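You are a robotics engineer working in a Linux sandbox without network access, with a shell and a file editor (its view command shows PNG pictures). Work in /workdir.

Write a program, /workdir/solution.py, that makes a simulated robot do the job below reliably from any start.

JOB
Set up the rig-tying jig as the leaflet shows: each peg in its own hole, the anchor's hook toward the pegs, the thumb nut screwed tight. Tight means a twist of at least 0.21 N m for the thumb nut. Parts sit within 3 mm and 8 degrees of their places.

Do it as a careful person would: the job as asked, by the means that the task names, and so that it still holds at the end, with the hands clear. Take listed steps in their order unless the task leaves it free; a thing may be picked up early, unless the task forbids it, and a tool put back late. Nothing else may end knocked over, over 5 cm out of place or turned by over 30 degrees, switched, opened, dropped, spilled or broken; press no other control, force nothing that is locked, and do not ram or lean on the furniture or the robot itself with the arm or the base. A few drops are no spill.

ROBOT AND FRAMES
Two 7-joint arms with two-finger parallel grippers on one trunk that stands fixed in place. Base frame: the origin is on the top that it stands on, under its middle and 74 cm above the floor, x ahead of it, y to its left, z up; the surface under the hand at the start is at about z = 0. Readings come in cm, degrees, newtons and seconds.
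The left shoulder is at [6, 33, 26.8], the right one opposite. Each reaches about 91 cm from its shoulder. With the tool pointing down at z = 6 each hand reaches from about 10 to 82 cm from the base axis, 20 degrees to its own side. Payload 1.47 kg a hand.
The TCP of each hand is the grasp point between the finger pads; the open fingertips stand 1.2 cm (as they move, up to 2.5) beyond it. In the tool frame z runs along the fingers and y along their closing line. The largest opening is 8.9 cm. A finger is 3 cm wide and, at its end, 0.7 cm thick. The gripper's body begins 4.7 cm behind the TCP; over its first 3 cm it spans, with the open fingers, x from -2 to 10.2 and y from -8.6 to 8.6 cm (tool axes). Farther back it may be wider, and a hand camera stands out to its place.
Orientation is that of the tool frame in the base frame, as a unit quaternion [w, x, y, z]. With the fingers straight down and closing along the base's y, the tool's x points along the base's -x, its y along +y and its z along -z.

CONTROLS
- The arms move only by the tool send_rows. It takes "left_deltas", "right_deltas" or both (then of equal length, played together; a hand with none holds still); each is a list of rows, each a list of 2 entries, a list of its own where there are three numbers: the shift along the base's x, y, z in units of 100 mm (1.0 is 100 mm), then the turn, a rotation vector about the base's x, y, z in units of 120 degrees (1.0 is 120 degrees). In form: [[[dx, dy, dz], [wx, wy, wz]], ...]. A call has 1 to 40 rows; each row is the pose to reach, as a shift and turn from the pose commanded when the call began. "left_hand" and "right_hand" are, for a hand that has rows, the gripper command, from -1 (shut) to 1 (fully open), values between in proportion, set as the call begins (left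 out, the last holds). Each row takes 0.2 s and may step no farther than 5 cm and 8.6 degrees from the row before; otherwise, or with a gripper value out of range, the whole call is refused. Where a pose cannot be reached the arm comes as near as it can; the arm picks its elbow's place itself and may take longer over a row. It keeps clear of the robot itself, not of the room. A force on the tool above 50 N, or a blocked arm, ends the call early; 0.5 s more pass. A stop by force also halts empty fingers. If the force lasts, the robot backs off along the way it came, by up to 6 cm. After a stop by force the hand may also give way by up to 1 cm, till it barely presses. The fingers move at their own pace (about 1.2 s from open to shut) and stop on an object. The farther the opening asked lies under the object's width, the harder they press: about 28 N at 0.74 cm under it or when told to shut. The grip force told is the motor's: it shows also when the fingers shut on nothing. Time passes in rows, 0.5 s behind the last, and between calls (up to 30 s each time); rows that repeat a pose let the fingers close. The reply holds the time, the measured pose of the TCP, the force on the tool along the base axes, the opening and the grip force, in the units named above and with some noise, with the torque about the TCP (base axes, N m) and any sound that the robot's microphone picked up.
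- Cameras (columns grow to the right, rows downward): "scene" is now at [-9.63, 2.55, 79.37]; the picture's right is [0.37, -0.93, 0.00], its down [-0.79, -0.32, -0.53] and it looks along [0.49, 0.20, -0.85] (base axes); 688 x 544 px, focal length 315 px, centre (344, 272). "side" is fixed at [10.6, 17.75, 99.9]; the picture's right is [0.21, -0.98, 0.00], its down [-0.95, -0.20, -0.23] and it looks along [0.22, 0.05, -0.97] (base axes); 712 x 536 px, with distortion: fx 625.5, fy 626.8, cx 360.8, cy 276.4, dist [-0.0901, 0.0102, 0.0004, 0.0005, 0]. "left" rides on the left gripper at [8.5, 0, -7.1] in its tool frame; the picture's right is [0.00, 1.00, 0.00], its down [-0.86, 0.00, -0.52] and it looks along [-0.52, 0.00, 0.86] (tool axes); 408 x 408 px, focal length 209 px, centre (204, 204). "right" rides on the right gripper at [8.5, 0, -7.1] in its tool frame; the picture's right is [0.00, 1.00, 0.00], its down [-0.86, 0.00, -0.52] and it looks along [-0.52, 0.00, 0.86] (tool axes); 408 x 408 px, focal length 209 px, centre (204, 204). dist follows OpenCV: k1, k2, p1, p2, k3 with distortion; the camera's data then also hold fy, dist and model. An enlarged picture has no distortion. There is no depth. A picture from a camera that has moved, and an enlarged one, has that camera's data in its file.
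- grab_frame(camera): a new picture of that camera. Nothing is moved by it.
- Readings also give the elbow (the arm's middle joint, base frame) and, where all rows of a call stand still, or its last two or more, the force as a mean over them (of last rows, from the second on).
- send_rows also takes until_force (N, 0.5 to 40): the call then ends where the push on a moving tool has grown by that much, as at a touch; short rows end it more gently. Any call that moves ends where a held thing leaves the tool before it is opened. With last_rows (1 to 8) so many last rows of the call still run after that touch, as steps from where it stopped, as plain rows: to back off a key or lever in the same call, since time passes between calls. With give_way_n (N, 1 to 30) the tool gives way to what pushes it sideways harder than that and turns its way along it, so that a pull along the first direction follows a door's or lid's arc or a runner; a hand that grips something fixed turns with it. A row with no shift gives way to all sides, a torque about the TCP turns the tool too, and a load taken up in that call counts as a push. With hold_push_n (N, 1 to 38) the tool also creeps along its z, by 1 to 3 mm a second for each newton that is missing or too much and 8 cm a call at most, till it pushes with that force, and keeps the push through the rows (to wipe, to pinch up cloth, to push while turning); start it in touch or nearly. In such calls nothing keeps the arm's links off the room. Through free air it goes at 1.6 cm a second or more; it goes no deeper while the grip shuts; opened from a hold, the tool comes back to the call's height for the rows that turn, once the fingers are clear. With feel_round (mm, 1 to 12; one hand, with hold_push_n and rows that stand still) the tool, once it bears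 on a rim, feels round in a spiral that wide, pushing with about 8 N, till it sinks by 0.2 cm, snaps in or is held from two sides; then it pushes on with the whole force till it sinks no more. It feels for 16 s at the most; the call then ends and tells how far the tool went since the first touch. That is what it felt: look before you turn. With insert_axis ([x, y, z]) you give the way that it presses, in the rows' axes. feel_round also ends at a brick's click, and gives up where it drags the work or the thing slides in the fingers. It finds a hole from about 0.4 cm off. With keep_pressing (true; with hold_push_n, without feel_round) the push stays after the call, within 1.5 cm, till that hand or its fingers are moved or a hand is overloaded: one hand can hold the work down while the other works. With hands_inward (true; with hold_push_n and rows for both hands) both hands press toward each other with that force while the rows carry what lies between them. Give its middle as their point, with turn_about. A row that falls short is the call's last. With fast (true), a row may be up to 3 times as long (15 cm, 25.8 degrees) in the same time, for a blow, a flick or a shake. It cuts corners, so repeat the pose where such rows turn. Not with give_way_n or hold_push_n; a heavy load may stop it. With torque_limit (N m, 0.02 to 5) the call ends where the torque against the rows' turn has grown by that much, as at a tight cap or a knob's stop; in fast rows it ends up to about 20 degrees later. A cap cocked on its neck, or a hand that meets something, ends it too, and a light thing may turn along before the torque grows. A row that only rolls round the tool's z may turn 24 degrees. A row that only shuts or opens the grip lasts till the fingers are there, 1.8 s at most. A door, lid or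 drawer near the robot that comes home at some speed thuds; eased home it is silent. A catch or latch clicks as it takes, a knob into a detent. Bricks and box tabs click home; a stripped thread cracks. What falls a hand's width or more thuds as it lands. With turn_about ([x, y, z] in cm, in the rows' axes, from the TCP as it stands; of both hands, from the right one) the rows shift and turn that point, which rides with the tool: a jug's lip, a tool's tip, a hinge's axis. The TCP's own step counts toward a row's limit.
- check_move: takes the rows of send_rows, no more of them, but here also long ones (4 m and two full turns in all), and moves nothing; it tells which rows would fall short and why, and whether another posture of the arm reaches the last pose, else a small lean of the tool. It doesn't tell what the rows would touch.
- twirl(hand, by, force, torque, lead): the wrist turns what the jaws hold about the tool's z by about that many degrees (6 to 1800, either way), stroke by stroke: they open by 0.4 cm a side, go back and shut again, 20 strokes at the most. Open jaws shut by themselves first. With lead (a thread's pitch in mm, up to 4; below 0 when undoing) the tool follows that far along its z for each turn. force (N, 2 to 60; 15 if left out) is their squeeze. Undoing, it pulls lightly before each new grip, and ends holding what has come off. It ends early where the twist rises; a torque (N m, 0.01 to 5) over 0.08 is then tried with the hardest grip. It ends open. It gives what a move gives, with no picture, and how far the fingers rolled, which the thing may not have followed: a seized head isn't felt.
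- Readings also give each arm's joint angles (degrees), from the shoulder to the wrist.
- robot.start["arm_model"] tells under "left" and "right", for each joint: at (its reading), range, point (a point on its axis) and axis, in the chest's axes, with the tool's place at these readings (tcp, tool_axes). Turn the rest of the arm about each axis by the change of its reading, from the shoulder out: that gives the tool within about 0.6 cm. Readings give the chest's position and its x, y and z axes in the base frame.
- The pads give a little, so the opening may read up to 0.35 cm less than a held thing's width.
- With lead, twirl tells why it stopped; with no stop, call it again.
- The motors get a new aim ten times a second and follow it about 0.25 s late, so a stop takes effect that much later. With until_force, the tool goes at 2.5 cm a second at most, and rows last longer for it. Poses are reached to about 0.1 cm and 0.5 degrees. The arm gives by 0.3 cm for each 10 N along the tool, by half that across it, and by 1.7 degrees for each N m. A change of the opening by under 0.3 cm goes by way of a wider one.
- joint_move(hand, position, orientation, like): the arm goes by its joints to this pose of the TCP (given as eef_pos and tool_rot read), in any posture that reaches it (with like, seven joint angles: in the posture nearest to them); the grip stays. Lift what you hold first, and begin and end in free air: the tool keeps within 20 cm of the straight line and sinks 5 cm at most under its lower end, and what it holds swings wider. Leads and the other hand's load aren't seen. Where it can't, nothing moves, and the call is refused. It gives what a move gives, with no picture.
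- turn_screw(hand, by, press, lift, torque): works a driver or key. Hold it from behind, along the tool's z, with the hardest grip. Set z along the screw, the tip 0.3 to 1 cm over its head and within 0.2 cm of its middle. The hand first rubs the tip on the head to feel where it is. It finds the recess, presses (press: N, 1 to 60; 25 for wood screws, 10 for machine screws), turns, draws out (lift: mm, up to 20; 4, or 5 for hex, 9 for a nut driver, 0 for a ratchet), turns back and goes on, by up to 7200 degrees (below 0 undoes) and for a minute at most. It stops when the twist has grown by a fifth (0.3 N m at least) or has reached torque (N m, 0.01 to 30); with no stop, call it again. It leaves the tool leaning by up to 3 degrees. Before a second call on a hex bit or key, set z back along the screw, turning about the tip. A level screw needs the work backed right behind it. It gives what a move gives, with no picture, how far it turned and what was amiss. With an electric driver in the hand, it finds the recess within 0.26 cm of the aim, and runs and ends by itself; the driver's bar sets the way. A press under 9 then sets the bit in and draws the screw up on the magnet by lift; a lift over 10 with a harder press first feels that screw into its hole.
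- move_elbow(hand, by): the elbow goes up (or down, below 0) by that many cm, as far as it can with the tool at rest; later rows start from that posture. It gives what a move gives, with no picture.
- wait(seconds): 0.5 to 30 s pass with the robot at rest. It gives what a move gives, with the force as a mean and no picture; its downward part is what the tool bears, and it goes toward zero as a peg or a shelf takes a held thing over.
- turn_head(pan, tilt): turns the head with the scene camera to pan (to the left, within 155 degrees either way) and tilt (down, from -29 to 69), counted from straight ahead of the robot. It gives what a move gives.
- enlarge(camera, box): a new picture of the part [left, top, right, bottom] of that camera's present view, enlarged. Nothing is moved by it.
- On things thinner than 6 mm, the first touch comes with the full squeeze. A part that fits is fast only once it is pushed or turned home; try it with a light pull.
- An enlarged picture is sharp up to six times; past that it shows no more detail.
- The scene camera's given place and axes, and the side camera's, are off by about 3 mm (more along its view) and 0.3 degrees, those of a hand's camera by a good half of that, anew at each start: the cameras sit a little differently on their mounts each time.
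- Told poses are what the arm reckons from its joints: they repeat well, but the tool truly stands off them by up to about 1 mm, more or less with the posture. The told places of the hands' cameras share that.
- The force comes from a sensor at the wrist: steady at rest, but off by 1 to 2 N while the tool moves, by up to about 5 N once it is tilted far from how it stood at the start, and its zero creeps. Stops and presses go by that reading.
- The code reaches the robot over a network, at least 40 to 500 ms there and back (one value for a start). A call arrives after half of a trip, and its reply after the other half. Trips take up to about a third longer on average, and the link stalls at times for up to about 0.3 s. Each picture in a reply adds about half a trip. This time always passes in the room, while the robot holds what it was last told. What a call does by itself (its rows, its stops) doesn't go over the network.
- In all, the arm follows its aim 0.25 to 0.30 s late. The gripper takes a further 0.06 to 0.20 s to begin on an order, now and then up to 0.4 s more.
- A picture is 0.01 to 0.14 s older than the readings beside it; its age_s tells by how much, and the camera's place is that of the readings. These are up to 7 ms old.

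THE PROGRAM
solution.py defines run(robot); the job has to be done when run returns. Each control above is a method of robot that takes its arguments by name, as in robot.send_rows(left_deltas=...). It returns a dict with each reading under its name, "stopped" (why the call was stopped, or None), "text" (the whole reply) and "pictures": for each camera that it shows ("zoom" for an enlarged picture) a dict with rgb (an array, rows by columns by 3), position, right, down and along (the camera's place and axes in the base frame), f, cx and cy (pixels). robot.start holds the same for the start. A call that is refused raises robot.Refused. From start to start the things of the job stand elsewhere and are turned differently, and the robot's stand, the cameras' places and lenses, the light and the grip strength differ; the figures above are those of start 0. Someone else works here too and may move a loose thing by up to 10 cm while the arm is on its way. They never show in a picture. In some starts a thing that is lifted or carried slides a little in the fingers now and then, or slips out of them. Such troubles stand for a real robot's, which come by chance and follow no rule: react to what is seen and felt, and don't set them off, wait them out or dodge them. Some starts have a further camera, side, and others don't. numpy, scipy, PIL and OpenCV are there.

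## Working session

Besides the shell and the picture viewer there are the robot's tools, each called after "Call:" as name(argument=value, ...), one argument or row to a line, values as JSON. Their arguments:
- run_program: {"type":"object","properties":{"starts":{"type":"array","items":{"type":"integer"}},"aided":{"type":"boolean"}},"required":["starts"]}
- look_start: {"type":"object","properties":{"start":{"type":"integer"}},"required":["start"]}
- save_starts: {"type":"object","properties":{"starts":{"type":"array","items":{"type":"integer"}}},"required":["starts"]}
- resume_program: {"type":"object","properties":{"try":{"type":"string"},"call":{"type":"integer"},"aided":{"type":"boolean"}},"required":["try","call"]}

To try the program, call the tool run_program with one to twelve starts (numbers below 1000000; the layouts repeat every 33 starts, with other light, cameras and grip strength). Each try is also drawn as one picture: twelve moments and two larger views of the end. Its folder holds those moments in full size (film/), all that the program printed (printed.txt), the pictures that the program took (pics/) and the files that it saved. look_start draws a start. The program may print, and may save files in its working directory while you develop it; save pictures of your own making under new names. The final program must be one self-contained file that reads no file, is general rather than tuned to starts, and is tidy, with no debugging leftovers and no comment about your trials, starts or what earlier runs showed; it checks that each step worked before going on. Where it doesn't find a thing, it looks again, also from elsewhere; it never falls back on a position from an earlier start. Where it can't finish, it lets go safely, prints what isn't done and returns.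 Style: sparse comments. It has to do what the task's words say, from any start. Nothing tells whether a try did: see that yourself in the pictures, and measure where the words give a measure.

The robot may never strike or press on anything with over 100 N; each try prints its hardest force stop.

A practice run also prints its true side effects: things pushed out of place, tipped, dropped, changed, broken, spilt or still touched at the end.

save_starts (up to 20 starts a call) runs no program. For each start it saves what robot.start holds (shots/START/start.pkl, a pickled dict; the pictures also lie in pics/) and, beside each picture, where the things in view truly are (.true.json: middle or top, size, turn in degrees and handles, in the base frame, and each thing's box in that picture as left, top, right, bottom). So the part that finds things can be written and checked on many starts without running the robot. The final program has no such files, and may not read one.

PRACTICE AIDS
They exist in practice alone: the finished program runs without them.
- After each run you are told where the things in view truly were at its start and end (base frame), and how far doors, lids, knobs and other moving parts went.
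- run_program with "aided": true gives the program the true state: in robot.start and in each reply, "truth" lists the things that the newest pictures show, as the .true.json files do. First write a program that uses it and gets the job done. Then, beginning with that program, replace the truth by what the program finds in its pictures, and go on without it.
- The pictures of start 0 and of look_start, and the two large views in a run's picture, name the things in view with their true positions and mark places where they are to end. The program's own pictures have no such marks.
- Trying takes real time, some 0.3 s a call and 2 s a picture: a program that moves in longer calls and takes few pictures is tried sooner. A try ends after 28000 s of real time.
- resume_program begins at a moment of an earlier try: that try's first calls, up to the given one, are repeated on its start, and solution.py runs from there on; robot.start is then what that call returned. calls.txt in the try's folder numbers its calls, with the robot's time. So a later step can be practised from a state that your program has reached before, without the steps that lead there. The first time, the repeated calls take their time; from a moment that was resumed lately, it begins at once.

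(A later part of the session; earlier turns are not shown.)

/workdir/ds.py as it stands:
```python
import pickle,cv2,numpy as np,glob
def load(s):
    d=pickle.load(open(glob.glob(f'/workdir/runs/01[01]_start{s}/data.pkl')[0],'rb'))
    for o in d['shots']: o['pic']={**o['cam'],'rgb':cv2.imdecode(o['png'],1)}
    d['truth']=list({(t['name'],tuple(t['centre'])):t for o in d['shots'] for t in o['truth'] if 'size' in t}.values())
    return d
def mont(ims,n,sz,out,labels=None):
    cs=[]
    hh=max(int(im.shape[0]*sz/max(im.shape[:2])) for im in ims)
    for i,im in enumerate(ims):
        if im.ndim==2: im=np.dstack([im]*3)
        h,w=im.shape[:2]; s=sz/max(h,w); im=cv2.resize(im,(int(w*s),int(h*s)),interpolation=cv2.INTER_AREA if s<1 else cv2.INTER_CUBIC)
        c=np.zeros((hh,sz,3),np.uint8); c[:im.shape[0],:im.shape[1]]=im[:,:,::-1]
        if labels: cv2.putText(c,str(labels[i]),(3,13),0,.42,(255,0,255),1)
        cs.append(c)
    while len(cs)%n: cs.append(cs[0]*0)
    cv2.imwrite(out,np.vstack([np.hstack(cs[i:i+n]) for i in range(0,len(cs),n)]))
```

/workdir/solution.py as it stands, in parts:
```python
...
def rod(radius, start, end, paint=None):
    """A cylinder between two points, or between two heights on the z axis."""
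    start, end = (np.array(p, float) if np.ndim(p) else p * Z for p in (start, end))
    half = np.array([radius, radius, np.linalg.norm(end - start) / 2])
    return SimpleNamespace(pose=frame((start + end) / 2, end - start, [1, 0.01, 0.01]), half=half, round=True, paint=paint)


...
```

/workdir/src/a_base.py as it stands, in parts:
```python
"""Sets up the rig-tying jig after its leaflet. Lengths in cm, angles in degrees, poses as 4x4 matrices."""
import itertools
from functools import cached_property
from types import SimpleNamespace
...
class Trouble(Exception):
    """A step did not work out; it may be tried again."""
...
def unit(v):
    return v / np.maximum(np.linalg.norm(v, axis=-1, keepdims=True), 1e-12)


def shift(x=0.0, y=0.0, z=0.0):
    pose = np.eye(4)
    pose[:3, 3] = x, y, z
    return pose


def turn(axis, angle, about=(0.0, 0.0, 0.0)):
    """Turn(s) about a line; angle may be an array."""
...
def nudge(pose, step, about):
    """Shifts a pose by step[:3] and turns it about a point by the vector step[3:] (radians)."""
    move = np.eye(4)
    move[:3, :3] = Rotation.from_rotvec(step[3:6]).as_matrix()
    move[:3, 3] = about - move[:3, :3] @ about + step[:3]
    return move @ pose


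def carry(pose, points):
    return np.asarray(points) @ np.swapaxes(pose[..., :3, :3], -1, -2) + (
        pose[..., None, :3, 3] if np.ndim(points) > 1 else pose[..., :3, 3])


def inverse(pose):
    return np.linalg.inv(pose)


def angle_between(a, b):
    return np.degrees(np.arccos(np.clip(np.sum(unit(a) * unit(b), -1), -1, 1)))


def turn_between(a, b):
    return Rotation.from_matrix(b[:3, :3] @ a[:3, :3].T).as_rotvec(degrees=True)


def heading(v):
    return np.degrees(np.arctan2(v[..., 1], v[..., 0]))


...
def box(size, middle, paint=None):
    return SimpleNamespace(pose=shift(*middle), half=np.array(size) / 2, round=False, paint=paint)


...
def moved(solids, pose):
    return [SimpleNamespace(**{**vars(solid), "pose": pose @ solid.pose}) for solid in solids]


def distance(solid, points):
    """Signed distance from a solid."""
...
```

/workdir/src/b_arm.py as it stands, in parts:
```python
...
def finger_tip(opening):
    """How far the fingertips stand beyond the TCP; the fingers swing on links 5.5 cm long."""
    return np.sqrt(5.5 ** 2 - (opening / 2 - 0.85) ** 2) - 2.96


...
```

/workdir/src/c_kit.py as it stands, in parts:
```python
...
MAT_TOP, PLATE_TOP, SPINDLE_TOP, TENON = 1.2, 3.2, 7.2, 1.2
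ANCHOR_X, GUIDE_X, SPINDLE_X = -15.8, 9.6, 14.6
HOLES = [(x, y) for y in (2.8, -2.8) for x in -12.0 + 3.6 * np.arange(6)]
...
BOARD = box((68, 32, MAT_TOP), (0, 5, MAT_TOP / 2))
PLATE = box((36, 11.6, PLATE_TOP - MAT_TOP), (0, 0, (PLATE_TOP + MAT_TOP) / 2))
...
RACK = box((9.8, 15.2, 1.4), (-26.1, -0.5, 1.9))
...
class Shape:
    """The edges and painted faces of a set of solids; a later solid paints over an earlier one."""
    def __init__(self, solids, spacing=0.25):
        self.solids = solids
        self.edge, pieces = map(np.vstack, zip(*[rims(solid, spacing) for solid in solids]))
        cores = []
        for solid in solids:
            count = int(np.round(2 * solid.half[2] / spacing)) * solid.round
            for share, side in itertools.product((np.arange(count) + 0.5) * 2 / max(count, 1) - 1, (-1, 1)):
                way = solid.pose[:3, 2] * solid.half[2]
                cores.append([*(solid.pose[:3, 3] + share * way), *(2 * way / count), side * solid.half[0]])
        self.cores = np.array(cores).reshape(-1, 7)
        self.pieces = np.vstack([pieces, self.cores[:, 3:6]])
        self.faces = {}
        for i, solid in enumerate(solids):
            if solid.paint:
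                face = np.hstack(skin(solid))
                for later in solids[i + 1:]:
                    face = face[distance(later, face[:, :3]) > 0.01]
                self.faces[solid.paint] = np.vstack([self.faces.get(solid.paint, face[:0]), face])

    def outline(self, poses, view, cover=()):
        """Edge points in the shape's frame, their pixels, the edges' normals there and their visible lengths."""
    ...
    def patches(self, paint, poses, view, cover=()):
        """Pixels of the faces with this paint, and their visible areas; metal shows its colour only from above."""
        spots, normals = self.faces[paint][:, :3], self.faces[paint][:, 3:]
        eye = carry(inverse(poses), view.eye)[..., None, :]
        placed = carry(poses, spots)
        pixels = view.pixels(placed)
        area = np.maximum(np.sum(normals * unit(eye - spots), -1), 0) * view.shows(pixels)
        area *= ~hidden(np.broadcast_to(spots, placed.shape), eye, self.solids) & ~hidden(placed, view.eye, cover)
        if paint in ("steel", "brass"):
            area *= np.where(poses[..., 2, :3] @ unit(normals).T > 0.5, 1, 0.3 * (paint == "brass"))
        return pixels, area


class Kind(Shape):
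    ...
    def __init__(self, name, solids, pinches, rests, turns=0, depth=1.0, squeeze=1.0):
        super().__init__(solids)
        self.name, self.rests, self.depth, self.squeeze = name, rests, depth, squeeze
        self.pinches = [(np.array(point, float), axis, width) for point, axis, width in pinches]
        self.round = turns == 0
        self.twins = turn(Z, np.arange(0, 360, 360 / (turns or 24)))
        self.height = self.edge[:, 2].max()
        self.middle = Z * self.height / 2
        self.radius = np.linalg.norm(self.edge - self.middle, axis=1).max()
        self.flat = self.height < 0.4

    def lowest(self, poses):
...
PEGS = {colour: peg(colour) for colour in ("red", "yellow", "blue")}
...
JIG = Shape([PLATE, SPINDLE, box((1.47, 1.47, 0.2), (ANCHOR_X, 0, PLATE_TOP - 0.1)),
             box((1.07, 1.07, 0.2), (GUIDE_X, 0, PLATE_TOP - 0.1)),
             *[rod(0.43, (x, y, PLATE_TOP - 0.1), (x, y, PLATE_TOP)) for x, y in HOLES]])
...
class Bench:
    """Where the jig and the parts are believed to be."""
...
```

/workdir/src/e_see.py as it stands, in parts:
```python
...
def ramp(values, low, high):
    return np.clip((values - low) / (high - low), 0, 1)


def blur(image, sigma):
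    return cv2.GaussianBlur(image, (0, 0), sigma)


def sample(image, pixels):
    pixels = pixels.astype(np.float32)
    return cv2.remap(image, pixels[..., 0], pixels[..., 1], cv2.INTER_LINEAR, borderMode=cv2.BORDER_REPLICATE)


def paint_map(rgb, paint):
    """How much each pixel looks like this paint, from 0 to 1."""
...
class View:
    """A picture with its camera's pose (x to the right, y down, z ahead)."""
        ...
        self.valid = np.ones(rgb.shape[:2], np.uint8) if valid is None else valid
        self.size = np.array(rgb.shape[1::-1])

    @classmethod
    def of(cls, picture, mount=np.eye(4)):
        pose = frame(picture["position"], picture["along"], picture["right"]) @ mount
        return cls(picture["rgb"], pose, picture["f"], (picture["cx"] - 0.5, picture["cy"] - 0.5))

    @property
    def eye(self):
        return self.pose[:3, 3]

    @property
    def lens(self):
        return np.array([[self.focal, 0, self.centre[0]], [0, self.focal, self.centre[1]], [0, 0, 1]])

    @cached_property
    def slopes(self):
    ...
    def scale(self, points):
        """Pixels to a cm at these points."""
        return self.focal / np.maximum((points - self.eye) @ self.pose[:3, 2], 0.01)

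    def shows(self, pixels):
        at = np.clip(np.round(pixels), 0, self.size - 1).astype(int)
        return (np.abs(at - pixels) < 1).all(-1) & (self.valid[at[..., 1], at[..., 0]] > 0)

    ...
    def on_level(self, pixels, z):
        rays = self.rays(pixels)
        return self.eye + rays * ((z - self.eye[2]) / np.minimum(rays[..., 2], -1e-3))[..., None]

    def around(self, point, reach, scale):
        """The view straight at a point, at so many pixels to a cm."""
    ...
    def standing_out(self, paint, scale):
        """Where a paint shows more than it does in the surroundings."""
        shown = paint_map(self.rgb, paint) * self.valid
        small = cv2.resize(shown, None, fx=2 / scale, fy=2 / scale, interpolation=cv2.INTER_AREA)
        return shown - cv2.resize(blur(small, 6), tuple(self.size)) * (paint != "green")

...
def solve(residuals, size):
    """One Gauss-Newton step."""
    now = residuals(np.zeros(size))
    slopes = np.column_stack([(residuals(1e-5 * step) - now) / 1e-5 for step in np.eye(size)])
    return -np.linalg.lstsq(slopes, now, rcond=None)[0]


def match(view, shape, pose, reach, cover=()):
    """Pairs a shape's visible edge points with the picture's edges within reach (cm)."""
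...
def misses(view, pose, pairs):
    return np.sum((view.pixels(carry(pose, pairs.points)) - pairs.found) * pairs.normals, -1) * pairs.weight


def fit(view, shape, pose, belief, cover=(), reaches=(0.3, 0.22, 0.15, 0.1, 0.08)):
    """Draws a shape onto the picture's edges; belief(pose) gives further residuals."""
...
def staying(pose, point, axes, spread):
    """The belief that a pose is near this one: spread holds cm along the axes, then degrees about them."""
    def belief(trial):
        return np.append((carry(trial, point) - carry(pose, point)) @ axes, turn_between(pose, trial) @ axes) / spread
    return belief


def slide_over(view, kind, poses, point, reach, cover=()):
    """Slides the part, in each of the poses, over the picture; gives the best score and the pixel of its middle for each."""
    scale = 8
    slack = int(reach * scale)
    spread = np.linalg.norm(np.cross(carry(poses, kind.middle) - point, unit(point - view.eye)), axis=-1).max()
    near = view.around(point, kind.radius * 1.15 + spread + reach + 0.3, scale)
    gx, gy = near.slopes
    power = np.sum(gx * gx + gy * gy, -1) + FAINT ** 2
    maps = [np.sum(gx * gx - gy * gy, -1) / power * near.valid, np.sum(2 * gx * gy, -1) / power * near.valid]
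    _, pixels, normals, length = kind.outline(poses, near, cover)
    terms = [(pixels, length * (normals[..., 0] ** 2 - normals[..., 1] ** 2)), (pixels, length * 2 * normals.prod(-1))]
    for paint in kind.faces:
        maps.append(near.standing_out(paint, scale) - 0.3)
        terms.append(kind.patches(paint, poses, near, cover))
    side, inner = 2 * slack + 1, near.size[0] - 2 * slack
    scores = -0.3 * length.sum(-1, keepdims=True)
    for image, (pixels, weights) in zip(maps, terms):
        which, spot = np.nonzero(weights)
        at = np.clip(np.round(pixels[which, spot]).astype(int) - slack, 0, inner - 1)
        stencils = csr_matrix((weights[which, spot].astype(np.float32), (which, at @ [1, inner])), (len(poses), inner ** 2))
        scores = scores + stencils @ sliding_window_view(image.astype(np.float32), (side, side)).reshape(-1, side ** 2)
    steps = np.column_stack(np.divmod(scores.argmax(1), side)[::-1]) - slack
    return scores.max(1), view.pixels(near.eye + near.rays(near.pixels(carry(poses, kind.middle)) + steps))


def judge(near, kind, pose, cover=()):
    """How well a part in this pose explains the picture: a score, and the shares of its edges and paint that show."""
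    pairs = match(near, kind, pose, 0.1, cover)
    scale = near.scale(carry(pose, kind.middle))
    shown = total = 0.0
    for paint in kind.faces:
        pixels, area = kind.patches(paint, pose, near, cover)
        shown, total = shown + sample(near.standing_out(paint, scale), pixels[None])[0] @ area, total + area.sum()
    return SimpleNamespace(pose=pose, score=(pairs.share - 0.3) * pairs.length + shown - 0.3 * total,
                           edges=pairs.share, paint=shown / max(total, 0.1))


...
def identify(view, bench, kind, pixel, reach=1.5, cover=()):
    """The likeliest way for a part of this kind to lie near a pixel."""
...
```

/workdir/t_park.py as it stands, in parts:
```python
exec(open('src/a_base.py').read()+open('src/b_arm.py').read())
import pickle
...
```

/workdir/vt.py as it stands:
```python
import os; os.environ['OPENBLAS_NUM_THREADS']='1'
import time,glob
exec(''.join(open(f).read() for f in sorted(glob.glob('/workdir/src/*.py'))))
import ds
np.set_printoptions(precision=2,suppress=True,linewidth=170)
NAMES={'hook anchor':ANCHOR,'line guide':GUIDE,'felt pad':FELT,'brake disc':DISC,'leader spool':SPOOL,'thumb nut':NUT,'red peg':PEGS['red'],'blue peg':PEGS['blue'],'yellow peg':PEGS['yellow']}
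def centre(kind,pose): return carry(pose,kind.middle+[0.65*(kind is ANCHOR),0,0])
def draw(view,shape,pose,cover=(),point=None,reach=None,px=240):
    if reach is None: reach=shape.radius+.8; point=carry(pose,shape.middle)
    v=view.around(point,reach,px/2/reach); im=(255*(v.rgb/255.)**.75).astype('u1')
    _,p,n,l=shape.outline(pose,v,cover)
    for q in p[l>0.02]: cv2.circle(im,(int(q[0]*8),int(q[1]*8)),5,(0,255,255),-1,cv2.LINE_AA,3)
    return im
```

View /workdir/v/a.png

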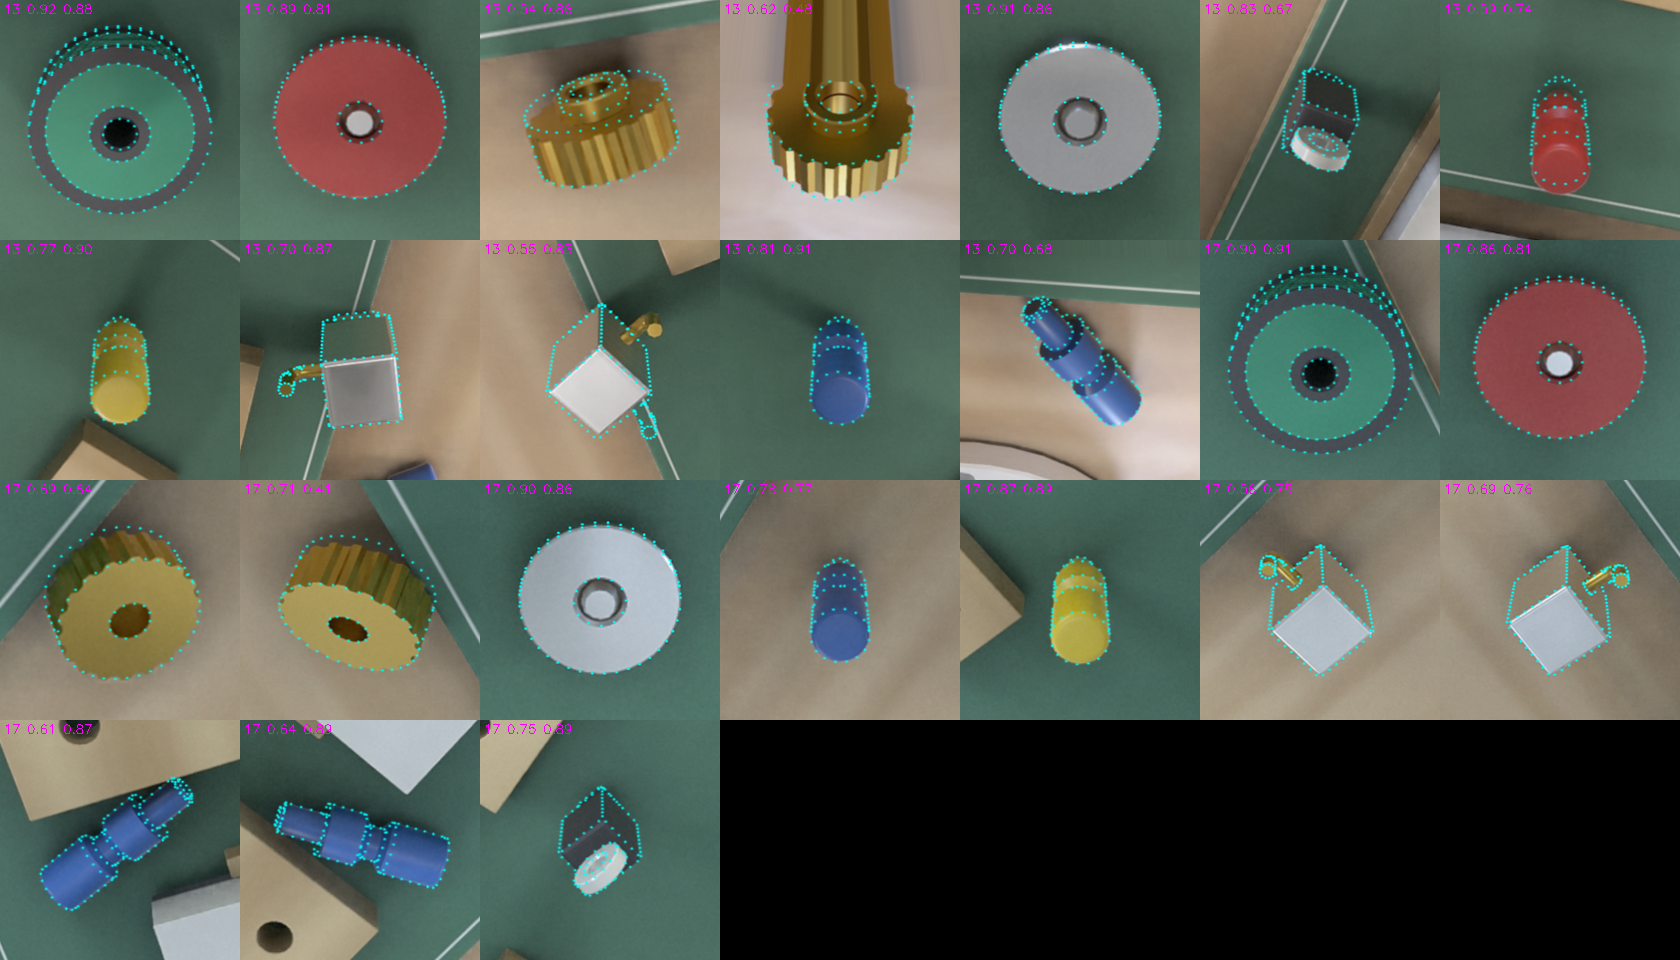

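```bash
cd /workdir; python - <<'EOF'
s=open('src/c_kit.py').read()
s=s.replace('''        self.height = self.edge[:, 2].max()
        self.middle = Z * self.height / 2
        self.radius = np.linalg.norm(self.edge - self.middle, axis=1).max()
        self.flat''','''        self.flat''')
s=s.replace('''        cores = []
''','''        self.height = self.edge[:, 2].max()
        self.middle = Z * self.height / 2
        self.radius = np.linalg.norm(self.edge - self.middle, axis=1).max()
        cores = []
''')
s=s.replace('''1, 0.3 * (paint == "brass"))
        return pixels, area''','''1, 0.3 * (paint == "brass"))
        return pixels, area * np.clip(25 / np.linalg.norm(normals, axis=1).sum(), 1.5, 7)''')
open('src/c_kit.py','w').write(s)
s=open('src/e_see.py').read()
a=s.index('    side, inner = 2 * slack'); b=s.index('    steps = np.column_stack(np.divmod')
s=s[:a]+'''    side, width = 2 * slack + 1, near.size[0] - 2 * slack
    scores = -0.3 * length.sum(-1, keepdims=True)
    for image, (pixels, weights) in zip(maps, terms):
        which, spot = np.nonzero(weights)
        at = np.clip(np.round(pixels[which, spot]).astype(int) - slack, 0, width - 1)
        cells, cell = np.unique(at @ [1, width], return_inverse=True)
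        stencils = csr_matrix((weights[which, spot].astype(np.float32), (which, cell)), (len(poses), len(cells)))
        windows = sliding_window_view(image.astype(np.float32), (side, side))[np.divmod(cells, width)]
        scores = scores + stencils @ windows.reshape(len(cells), side ** 2)
'''+s[b:]
s=s.replace("near.standing_out(paint, scale) - 0.3)","near.standing_out(paint, scale) - 0.4)").replace("shown - 0.3 * total","shown - 0.4 * total")
s=s.replace('''    @property
    def eye(self):''','''    def remounted(self, mount):
        view = copy.copy(self)
        view.pose = self.pose @ mount
        return view

    @property
    def eye(self):''')
s+='''

LEVEL = [3, 3, 0.03, 0.1, 0.1, 5]


def glimpse_jig(view):
    """The jig's rough pose: a white plate on a green board, in the picture laid flat."""
    cell, low = 0.5, np.array([-10.0, -75])
    grid = np.stack(np.meshgrid(np.arange(180), np.arange(300)), -1) * cell + low
    pixels = view.pixels(np.dstack([grid, np.full(grid.shape[:2], PLATE_TOP)]))
    rgb = sample(view.rgb, pixels) * view.shows(pixels)[..., None]
    white, green = paint_map(rgb, "white"), paint_map(rgb, "green")
    patch = np.stack(np.meshgrid(*[np.arange(-84, 85) * cell] * 2, [0.0]), -1)[:, :, 0]
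    best = (-np.inf, None)
    for yaw in range(0, 360, 3):
        local = patch @ turn(Z, yaw)[:3, :3]
        plate, board, rack = (distance(solid, local + Z * solid.pose[2, 3]) < 0 for solid in (PLATE, BOARD, RACK))
        mat = board & ~plate & ~rack
        score = (cv2.filter2D(white - green, -1, plate / plate.sum(), borderType=cv2.BORDER_CONSTANT)
                 + cv2.filter2D(green, -1, mat / mat.sum(), borderType=cv2.BORDER_CONSTANT))
        if score.max() > best[0]:
            best = score.max(), shift(*grid.reshape(-1, 2)[score.argmax()]) @ turn(Z, yaw)
    if best[0] < 1.0:
        raise Trouble("the jig was not found")
    return best[1]


def fit_jig(view, jig, reach, yaws=(0,), cover=(), spread=LEVEL):
    """The jig's pose as this view has it, and the share of its edges that were found."""
    poses = jig @ turn(Z, np.array(yaws, float))
    scores, pixels = slide_over(view, JIG, poses, carry(jig, JIG.middle), reach, cover)
    pose = shift(*(view.on_level(pixels[scores.argmax()], JIG.middle[2]) - carry(jig, JIG.middle))) @ poses[scores.argmax()]
    pose = fit(view, JIG, pose, staying(jig, JIG.middle, np.eye(3), spread), cover)
    return pose, match(view, JIG, pose, 0.1, cover).share


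def calibrate(views, covers, jig, camera_spread, jig_spread):
    """How a camera sits on its mount and where the jig is, from views of the jig."""
    mount, seen = np.eye(4), [fit_jig(view, jig, 1.5, np.arange(-2, 2.1, 0.5), cover) for view, cover in zip(views, covers)]
    if min(share for _, share in seen) < 0.4:
        raise Trouble("the jig does not show clearly")
    pairs = [match(view, JIG, pose, 0.12, cover) for view, cover, (pose, _) in zip(views, covers, seen)]
    beliefs = staying(mount, 0 * Z, np.eye(3), camera_spread), staying(jig, JIG.middle, np.eye(3), jig_spread)
    for _ in range(3):
        def residuals(step):
            trial_mount, trial_jig = nudge(mount, step[:6], 0 * Z), nudge(jig, step[6:], jig[:3, 3])
            return np.concatenate([misses(view.remounted(trial_mount), trial_jig, pair) for view, pair in zip(views, pairs)]
                                  + [beliefs[0](trial_mount), beliefs[1](trial_jig)])

        step = solve(residuals, 12)
        mount, jig = nudge(mount, step[:6], 0 * Z), nudge(jig, step[6:], jig[:3, 3])
        pairs = [match(view.remounted(mount), JIG, jig, 0.12, cover) for view, cover in zip(views, covers)]
    return mount, jig


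def read_plan(view):
    """Which colour of peg the leaflet's drawing from above shows in which hole; None if it isn't in view."""
    grey = blur(view.rgb.mean(-1).astype(np.float32), 1.0)
    side = int(np.hypot(*view.size) / 22) | 1
    shade = grey / np.maximum(cv2.morphologyEx(grey, cv2.MORPH_CLOSE, np.ones((side, side))), 1)
    corners = np.float32([[-1, 1], [1, 1], [1, -1], [-1, -1]] * PLATE.half[:2])
    ring = turn(Z, np.arange(0, 360, 30))[:, :2, 0]
    maps = {paint: paint_map(view.rgb, paint) for paint in (*PEGS, "green")}
    for limit in (0.88, 0.92, 0.82):
        mask = cv2.morphologyEx((shade < limit).astype(np.uint8), cv2.MORPH_OPEN, np.ones((7, 7)))
        for contour in cv2.findContours(mask, cv2.RETR_LIST, cv2.CHAIN_APPROX_SIMPLE)[0]:
            quad = cv2.approxPolyDP(contour, 0.02 * cv2.arcLength(contour, True), True)[:, 0].astype(np.float32)
            if len(quad) != 4 or cv2.contourArea(quad) < 2500:
                continue
            quad = quad if cv2.contourArea(quad, oriented=True) > 0 else quad[::-1]
            for first in range(4):
                warp = cv2.getPerspectiveTransform(corners, np.roll(quad, first, 0))

                def mean(image, places, radius):
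                    pixels = cv2.perspectiveTransform(np.array(places)[:, None] + radius * ring, warp)
                    return sample(image, pixels).mean(1)

                plan = {hole: colour for colour in PEGS for hole, share in zip(HOLES, mean(maps[colour], HOLES, 0.25)) if share > 0.5}
                dark = mean(grey, HOLES, 0.15) < 0.8 * mean(grey, HOLES, 1.2)
                if plan and all(hole in plan or dot for hole, dot in zip(HOLES, dark)) and mean(maps["green"], [(SPINDLE_X, 0)], 1.9) > 0.3:
                    return plan
    return None


def seeds(view, bench, paint, scale=6):
    """Pixels where a paint stands out, the clearest first."""
    shrink = min(scale / np.median(view.scale(view.on_level(view.size * [[0.5, 0.5]], 2.0))), 1)
    cue = cv2.resize(view.standing_out(paint, scale / shrink), None, fx=shrink, fy=shrink, interpolation=cv2.INTER_AREA)
    cue = blur(cue, 0.45 * scale)
    peaks = (cue == cv2.dilate(cue, np.ones((2 * scale + 1,) * 2))) & (cue > (0.08 if paint == "brass" else 0.25))
    pixels = (np.argwhere(peaks)[np.argsort(-cue[peaks]), ::-1] + 0.5) / shrink - 0.5
    return pixels[bench.within(view.on_level(pixels, 2.0))]
'''
open('src/e_see.py','w').write(s)
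s=open('src/a_base.py').read().replace("import itertools\n","import copy\nimport itertools\n"); open('src/a_base.py','w').write(s)
s=open('src/c_kit.py').read()
s+='''
    def within(self, points):
        """Which points lie where a loose part may be."""
        local = carry(inverse(self.jig), points)
        return (np.abs(local[..., 0]) < 60) & (local[..., 1] < 22.5) & (points[..., 0] > -5)
'''
open('src/c_kit.py','w').write(s)
EOF
cat >> vt.py <<'EOF'
def mosaic(d):
    T=[o['pic'] for o in d['shots'] if o['tag']=='tile']; base=View.of([o['pic'] for o in d['shots'] if o['tag']=='scene'][-1]); z=5
    big=View(np.zeros((544*z,688*z,3),'u1'),base.pose,base.focal*z,(base.centre+.5)*z-.5,np.zeros((544*z,688*z),'u1'))
    for p in T:
        v=View.of(p); W=big.lens@big.pose[:3,:3].T@v.pose[:3,:3]@inverse(v.lens)
        m=cv2.warpPerspective(v.valid,W,tuple(big.size),flags=0); big.rgb[m>0]=cv2.warpPerspective(v.rgb,W,tuple(big.size),borderMode=1)[m>0]; big.valid|=m
    x,y,w,h=cv2.boundingRect(big.valid)
    return View(big.rgb[y:y+h,x:x+w].copy(),big.pose,big.focal,big.centre-[x,y],big.valid[y:y+h,x:x+w].copy())
def fingers(tool,w):
    tip=finger_tip(w); return moved([box((3.4,1.6,6),(0,s*(w/2+.75),tip-2.95)) for s in(1,-1)],tool)
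def cal(d):
    C=[o for o in d['shots'] if o['tag']=='cal']
    return calibrate([View.of(o['pic']) for o in C],[fingers(o['tool'],8.9) for o in C],d['jig'],[.2]*3+[.2]*3,LEVEL)
EOF
cat > t_cal.py <<'EOF'
from vt import *
ims=[]
for s in (2,5,9,13,17,19):
    d=ds.load(s); t0=time.time()
    j=glimpse_jig(View.of([o['pic'] for o in d['shots'] if o['tag']=='scene'][0])); t1=time.time()
    m=mosaic(d); j2,sh=fit_jig(m,j,2.5,np.arange(-4,4.1,.5)); t2=time.time(); plan=read_plan(m); t3=time.time()
    mount,jig=cal(d)
    print(s,j[:3,3],heading(j[:3,0]).round(1),j2[:3,3],heading(j2[:3,0]).round(2),'%.2f'%sh,'| cal',jig[:3,3],heading(jig[:3,0]).round(2),mount[:3,3],turn_between(np.eye(4),mount),np.diff([t0,t1,t2,t3,time.time()]).round(1))
    print('    ',plan and {HOLES.index(h):c for h,c in plan.items()}, [round(match(View.of(o['pic'],mount),JIG,jig,.1,fingers(o['tool'],8.9)).share,2) for o in d['shots'] if o['tag']=='cal'])
    if s==5:
        for o in d['shots']:
            if o['tag']=='cal': ims.append(draw(View.of(o['pic'],mount),JIG,jig,fingers(o['tool'],8.9),o['tool'][:3,3]-11*Z,11,450))
        ims.append(draw(m,JIG,j2,(),carry(j2,np.array([10,0,3.])),10,450))
        w=[o for o in d['shots'] if o['tag']=='wide']
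        for o in w: ims.append(o['pic']['rgb'])
ds.mont(ims,4,450,'v/a.png')
EOF
python t_cal.py
```

```text
2 [30.  22.5  0. ] -90.0 [30.23 23.1   0.  ] -90.03 0.82 | cal [30.17 23.12 -0.  ] -90.04 [-0.17 -0.13 -0.14] [-0.02 -0.08 -0.02] [2.  1.1 0.2 0.4]
     {0: 'red', 5: 'red', 3: 'yellow', 7: 'blue', 10: 'blue'} [np.float64(0.94), np.float64(0.97), np.float64(0.95), np.float64(0.97)]
5 [30.5  2.5  0. ] -90.0 [30.63  2.7   0.  ] -89.54 0.73 | cal [30.28  2.95  0.  ] -89.97 [ 0.05 -0.17  0.03] [ 0.08 -0.07 -0.05] [1.5 1.  0.2 0.4]
     None [np.float64(0.94), np.float64(0.94), np.float64(0.95), np.float64(0.93)]Traceback (most recent call last):
  File "/workdir/t_cal.py", line 7, in <module>
    mount,jig=cal(d)
              ~~~^^^
  File "/workdir/vt.py", line 26, in cal
    return calibrate([View.of(o['pic']) for o in C],[fingers(o['tool'],8.9) for o in C],d['jig'],[.2]*3+[.2]*3,LEVEL)
  File "<string>", line 971, in calibrate
vt.Trouble: the jig does not show clearly
```

View /workdir/v/a.png

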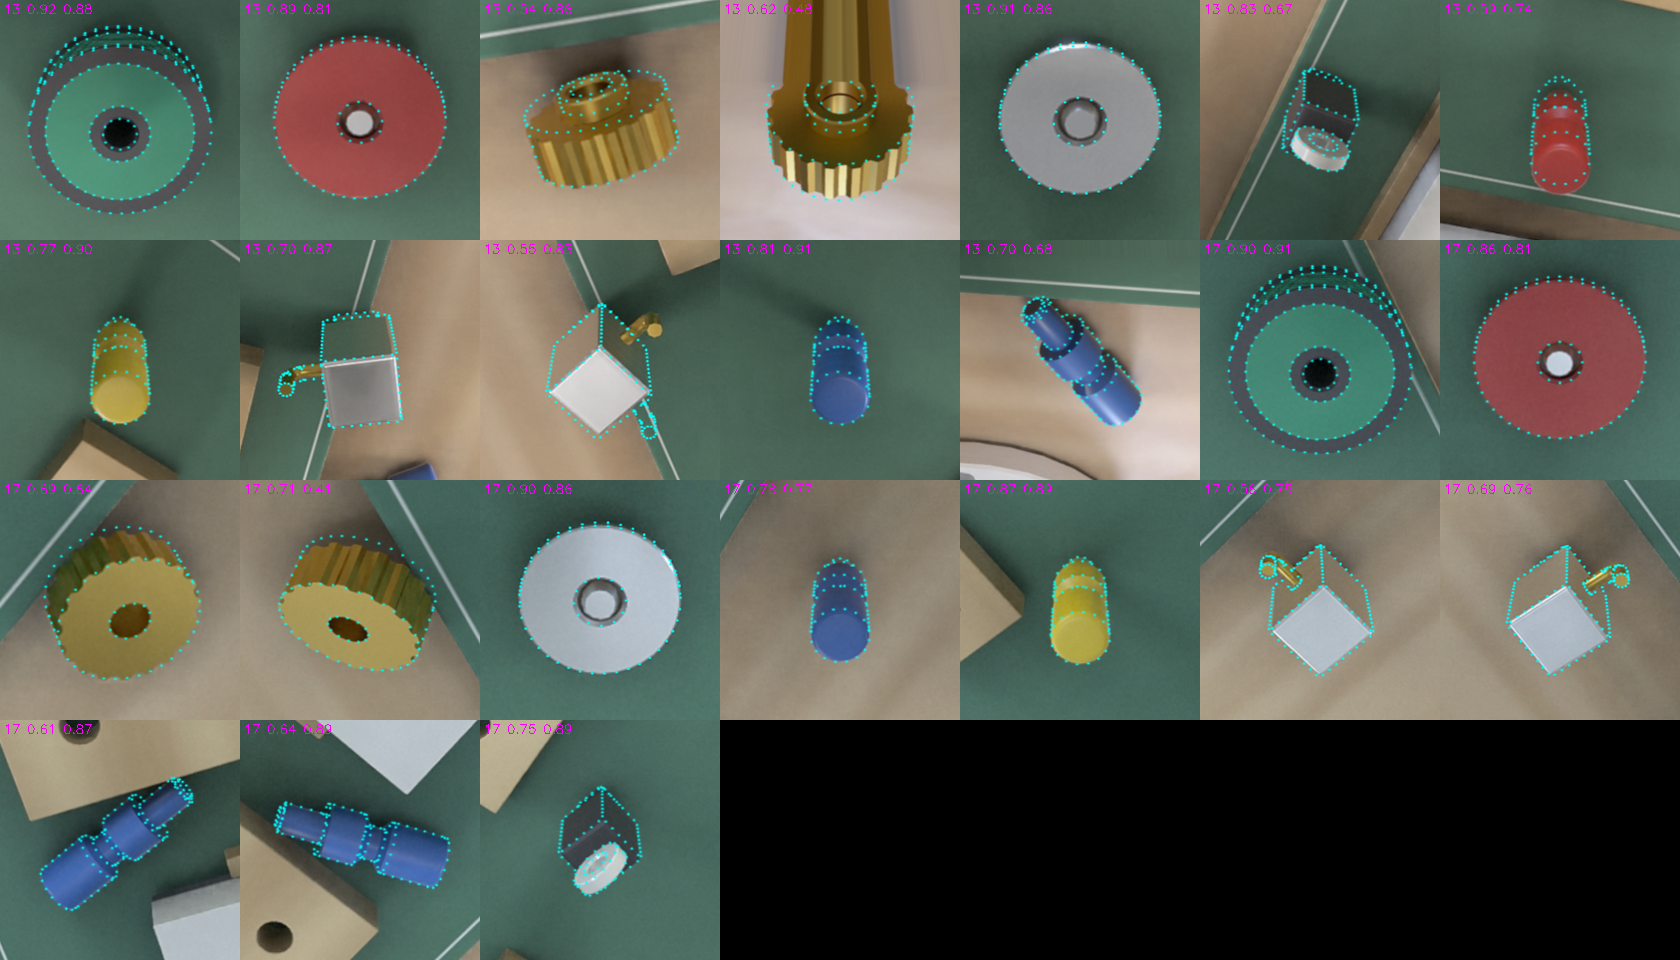

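```bash
cd /workdir; python - <<'EOF'
s=open('src/e_see.py').read()
s=s.replace("def fit_jig(view, jig, reach, yaws=(0,), cover=(), spread=LEVEL):","def fit_jig(view, jig, reach, yaws=(0,), cover=(), spread=(3, 3, 0.5, 0.4, 0.4, 5)):")
open('src/e_see.py','w').write(s)
s=open('t_cal.py').read()
s=s.replace("print('    ',plan and","print('    ',bool(read_plan(View.of([o['pic'] for o in d['shots'] if o['tag']=='leaflet'][0]))),plan and").replace("[round(match","[float('%.2f'%match").replace(".share,2) for",".share) for")
s=s.replace("        w=[o for o in d['shots'] if o['tag']=='wide']\n        for o in w: ims.append(o['pic']['rgb'])","        w=[o for o in d['shots'] if o['tag']=='wide']\n        for o in w[:2]: ims.append(o['pic']['rgb'])\n        ims.append(m.rgb)")
open('t_cal.py','w').write(s)
EOF
python t_cal.py
```

```text
2 [30.  22.5  0. ] -90.0 [30.21 23.08  0.06] -90.05 0.83 | cal [30.17 23.12 -0.  ] -90.03 [-0.17 -0.13 -0.14] [-0.02 -0.08 -0.02] [1.9 1.2 0.2 0.4]
     False {0: 'red', 5: 'red', 3: 'yellow', 7: 'blue', 10: 'blue'} [0.94, 0.97, 0.95, 0.97]
5 [30.5  2.5  0. ] -90.0 [30.46  2.67  0.35] -89.6 0.89 | cal [30.28  2.95  0.  ] -89.97 [ 0.05 -0.17  0.03] [ 0.08 -0.07 -0.05] [1.5 1.  0.2 0.4]
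     False None [0.94, 0.94, 0.95, 0.93]
9 [30.5  2.5  0. ] -90.0 [30.28  2.65  0.26] -89.96 0.88 | cal [30.18  2.89  0.01] -89.86 [-0.03  0.15  0.45] [-0.05  0.05  0.03] [1.6 1.  0.2 0.4]
     False None [0.93, 0.8, 0.93, 0.81]
13 [29.5  3.   0. ] -90.0 [29.95  3.27 -0.01] -90.22 0.83 | cal [30.18  2.99  0.  ] -89.91 [-0.09  0.04  0.16] [ 0.07 -0.02  0.  ] [1.6 0.8 0.1 0.4]
     False None [0.96, 0.9, 0.95, 0.94]
17 [30.5  2.5  0. ] -90.0 [30.44  2.84  0.43] -89.92 0.87 | cal [30.2   2.89  0.  ] -89.83 [-0.02  0.06  0.1 ] [0.02 0.02 0.01] [1.6 1.1 0.2 0.4]
     False None [0.94, 0.95, 0.97, 0.93]
19 [30.   2.5  0. ] -90.0 [29.94  2.78  0.46] -89.6 0.84 | cal [30.22  2.96  0.  ] -90.08 [-0.14 -0.21  0.08] [ 0.12 -0.09 -0.03] [1.6 0.8 0.1 0.4]
     False None [0.97, 0.97, 0.96, 0.97]
```

```bash
cd /workdir; python - <<'EOF'
from vt import *
ims=[]
for s in (5,9,17):
    d=ds.load(s); view=View.of([o['pic'] for o in d['shots'] if o['tag']=='leaflet'][0])
    grey = blur(view.rgb.mean(-1).astype(np.float32), 1.0)
    side = int(np.hypot(*view.size) / 22) | 1
    shade = grey / np.maximum(cv2.morphologyEx(grey, cv2.MORPH_CLOSE, np.ones((side, side))), 1)
    ims+=[view.rgb[250:500,350:],(ramp(shade,.6,1)*255).astype('u1')[250:500,350:]]
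ds.mont(ims,2,500,'v/a.png')
EOF
```

```text
(no output)
```

View /workdir/v/a.png

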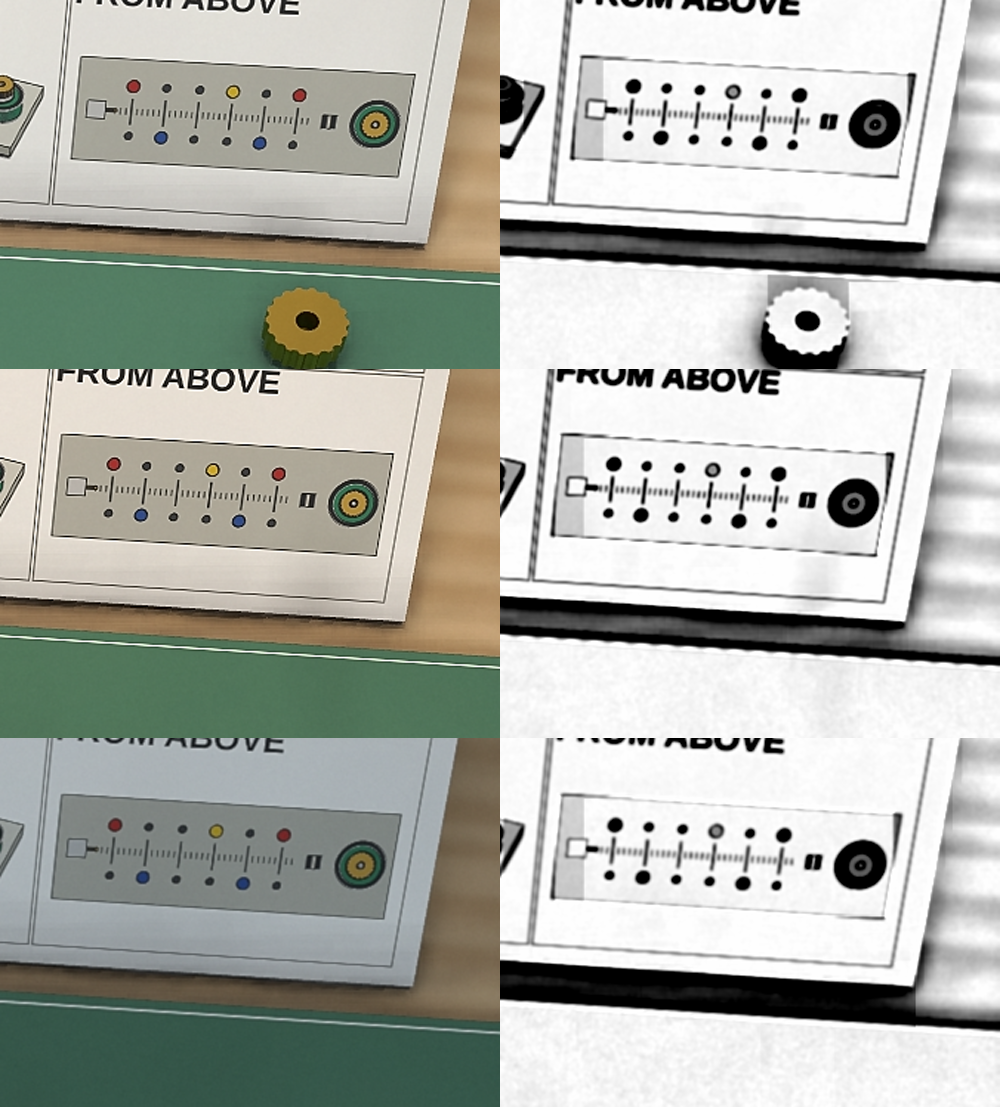

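```bash
cd /workdir; python - <<'EOF'
s=open('src/e_see.py').read()
s=s.replace('''    side = int(np.hypot(*view.size) / 22) | 1
    shade = grey / np.maximum(cv2.morphologyEx(grey, cv2.MORPH_CLOSE, np.ones((side, side))), 1)
''','')
s=s.replace('''    for limit in (0.88, 0.92, 0.82):
        mask = cv2.morphologyEx((shade < limit)''','''    for limit in range(60, 250, 6):
        mask = cv2.morphologyEx((grey < limit)''')
open('src/e_see.py','w').write(s)
EOF
python t_cal.py | grep -v cal
cat > t_dim.py <<'EOF'
from vt import *
obs={}
for s in (2,5,9,13,17,19):
    d=ds.load(s); bench=Bench(); mount,bench.jig=cal(d)
    for o in d['shots']:
        if o['tag']!='near': continue
        t=[t for t in d['truth'] if t['centre']==o['centre']][0]; k=NAMES[t['name']]; v=View.of(o['pic'],mount)
        r=identify(v,bench,k,v.pixels(np.array(t['centre'])))
        if np.abs(centre(k,r.pose)-t['centre']).max()<.35: obs.setdefault(k.name.split()[-1],[]).append([v.around(carry(r.pose,k.middle),4.5,min(v.scale(r.pose[:3,3]),45)),r.pose,t])
M={'peg':(lambda p:[rod(p[0],p[8],p[1]),rod(p[2],p[1],p[3]),rod(p[4],p[9],p[10]),rod(p[2],p[5],p[6]),rod(p[7],0,p[8])],[.4,1.2,.7,2.2,.45,3,4.5,.275,.1,2.4,2.8]),
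'anchor':(lambda p:[box((p[0],p[0],p[1]),(0,0,p[1]/2)),box((p[2],p[2],p[3]-p[1]),(0,0,(p[3]+p[1])/2)),rod(p[4],(1,0,p[5]),(p[8],0,p[5])),rod(p[4],(p[8],0,p[5]+.02),(p[6]-.02,0,p[9])),rod(p[4],(p[6],0,p[9]),(p[6],0,p[7]))],[1.4,1.2,2,4.3,.2,2.7,2.1,3.7,1.75,3.05]),
'guide':(lambda p:[box((p[0],p[0],p[1]),(0,0,p[1]/2)),box((p[2],p[2],p[3]-p[1]),(0,0,(p[3]+p[1])/2)),rod(p[4],(-p[6],0,p[5]),(p[6],0,p[5])),rod(p[7],(-p[6],0,p[5]),(p[6],0,p[5]))],[1,1.2,1.6,3.6,.75,4.35,.2,.4]),
'nut':(lambda p:[rod(p[0],0,p[1]),rod(p[2],p[1],p[3]),rod(p[4],0,p[3])],[.7,.45,1.48,1.5,.43]),
'spool':(lambda p:[rod(p[0],0,p[1]),rod(p[2],p[1],p[3]-p[1]),rod(p[0],p[3]-p[1],p[3]),rod(p[4],0,p[3]),rod(p[5],0,p[3]),rod(p[6],0,p[3])],[2.7,.2,2.55,2.2,2.2,.9,.5]),
'pad':(lambda p:[rod(p[0],0,p[1]),rod(p[2],0,p[1])],[2,.3,.52]),'disc':(lambda p:[rod(p[0],0,p[1]),rod(p[2],0,p[1])],[1.6,.2,.52])}
for name,(mk,p0) in M.items():
    p=np.array(p0,float)+1e-3; O=obs[name]
    for it in range(5):
        sh=Shape(mk(p),.12); alt=[Shape(mk(p+1e-5*e),.12) for e in np.eye(len(p))]; A=[];B=[];shs=[]
        for o in O:
            v,pose,t=o; lvl=t['foot_top_z'][0] if t['tilt']==0 else None
            lv=min([0,1.2,2.1],key=lambda z:abs(z-t['foot_top_z'][0])); tight=.3 if t['tilt'] in(0,90,180) else 6
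            ref=pose.copy()
            if tight<1:
                i=np.abs(ref[2,:3]).argmax() ; a=ref[:3,i]*np.sign(ref[2,i])
                if t['tilt']==90 and name in('peg','nut'): z=ref[:3,2]; ref=turn(unit(np.cross(z,Z)),-np.degrees(np.arcsin(z[2])),carry(ref,sh.middle))@ref
                else: ref=turn(unit(np.cross(a,Z)),angle_between(a,Z),carry(ref,sh.middle))@ref
            st=staying(ref,sh.middle,np.eye(3),[1,1,9,tight,tight,20])
            bel=lambda T:np.append(st(T),(carry(T,sh.edge)[:,2].min()-lv)/.05)
            o[1]=pose=fit(v,sh,pose,bel,reaches=(.15,.1))
            P,px,n,l=sh.outline(pose,v); m=match(v,sh,pose,.12); k=l>.02; shs.append(m.share)
            r=misses(v,pose,m)
            J=np.column_stack([(np.sum((a.outline(pose,v)[1][k]-m.found)*m.normals,-1)*m.weight-r)/1e-5 if len(a.pieces)==len(sh.pieces) else 0*r for a in alt])
            f=lambda st_:np.append(misses(v,nudge(pose,st_,pose[:3,3]),m),bel(nudge(pose,st_,pose[:3,3])))
            r=f(np.zeros(6)); K=np.column_stack([(f(1e-5*e)-r)/1e-5 for e in np.eye(6)]); J=np.vstack([J,np.zeros((7,len(p)))])
            Q=np.eye(len(r))-K@np.linalg.pinv(K); A.append(Q@J); B.append(Q@r)
        A=np.vstack(A+[np.eye(len(p))/.1]); B=np.concatenate(B+[(p-p0)/.1]); p=p-np.linalg.lstsq(A,B,rcond=None)[0]
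    print(name,len(O),'share %.2f'%np.mean(shs),'\n  ',np.array(p0),'\n  ',p,'\n  ',np.sqrt(np.diag(np.linalg.inv(A.T@A))))
EOF
python t_dim.py
```

```text
     True {0: 'red', 5: 'red', 3: 'yellow', 7: 'blue', 10: 'blue'} [0.94, 0.97, 0.95, 0.97]
     True None [0.94, 0.94, 0.95, 0.93]
     True None [0.93, 0.8, 0.93, 0.81]
     True None [0.96, 0.9, 0.95, 0.94]
     True None [0.94, 0.95, 0.97, 0.93]
     True None [0.97, 0.97, 0.96, 0.97]
peg 18 share 0.82 
   [0.4  1.2  0.7  2.2  0.45 3.   4.5  0.28 0.1  2.4  2.8 ] 
   [0.4  1.3  0.7  2.21 0.47 2.91 4.41 0.29 0.18 2.38 2.71] 
   [0.01 0.03 0.   0.03 0.02 0.03 0.03 0.04 0.04 0.03 0.04]
anchor 7 share 0.73 
   [1.4  1.2  2.   4.3  0.2  2.7  2.1  3.7  1.75 3.05] 
   [1.32 1.3  1.95 4.27 0.19 2.5  2.09 3.62 1.8  2.95] 
   [0.02 0.04 0.01 0.03 0.01 0.04 0.02 0.06 0.04 0.07]
guide 5 share 0.82 
   [1.   1.2  1.6  3.6  0.75 4.35 0.2  0.4 ] 
   [0.96 1.22 1.54 3.61 0.74 4.3  0.2  0.42] 
   [0.04 0.06 0.02 0.05 0.01 0.05 0.01 0.03]
nut 8 share 0.72 
   [0.7  0.45 1.48 1.5  0.43] 
   [0.71 0.48 1.48 1.48 0.42] 
   [0.02 0.03 0.01 0.03 0.01]
spool 6 share 0.92 
   [2.7  0.2  2.55 2.2  2.2  0.9  0.5 ] 
   [2.69 0.2  2.55 2.21 2.2  0.89 0.55] 
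   [0.01 0.03 0.02 0.03 0.01 0.01 0.02]
pad 6 share 0.94 
   [2.   0.3  0.52] 
   [2.02 0.07 0.54] 
   [0.01 0.04 0.01]
disc 6 share 0.96 
   [1.6  0.2  0.52] 
   [1.61 0.03 0.53] 
   [0.   0.02 0.01]
```

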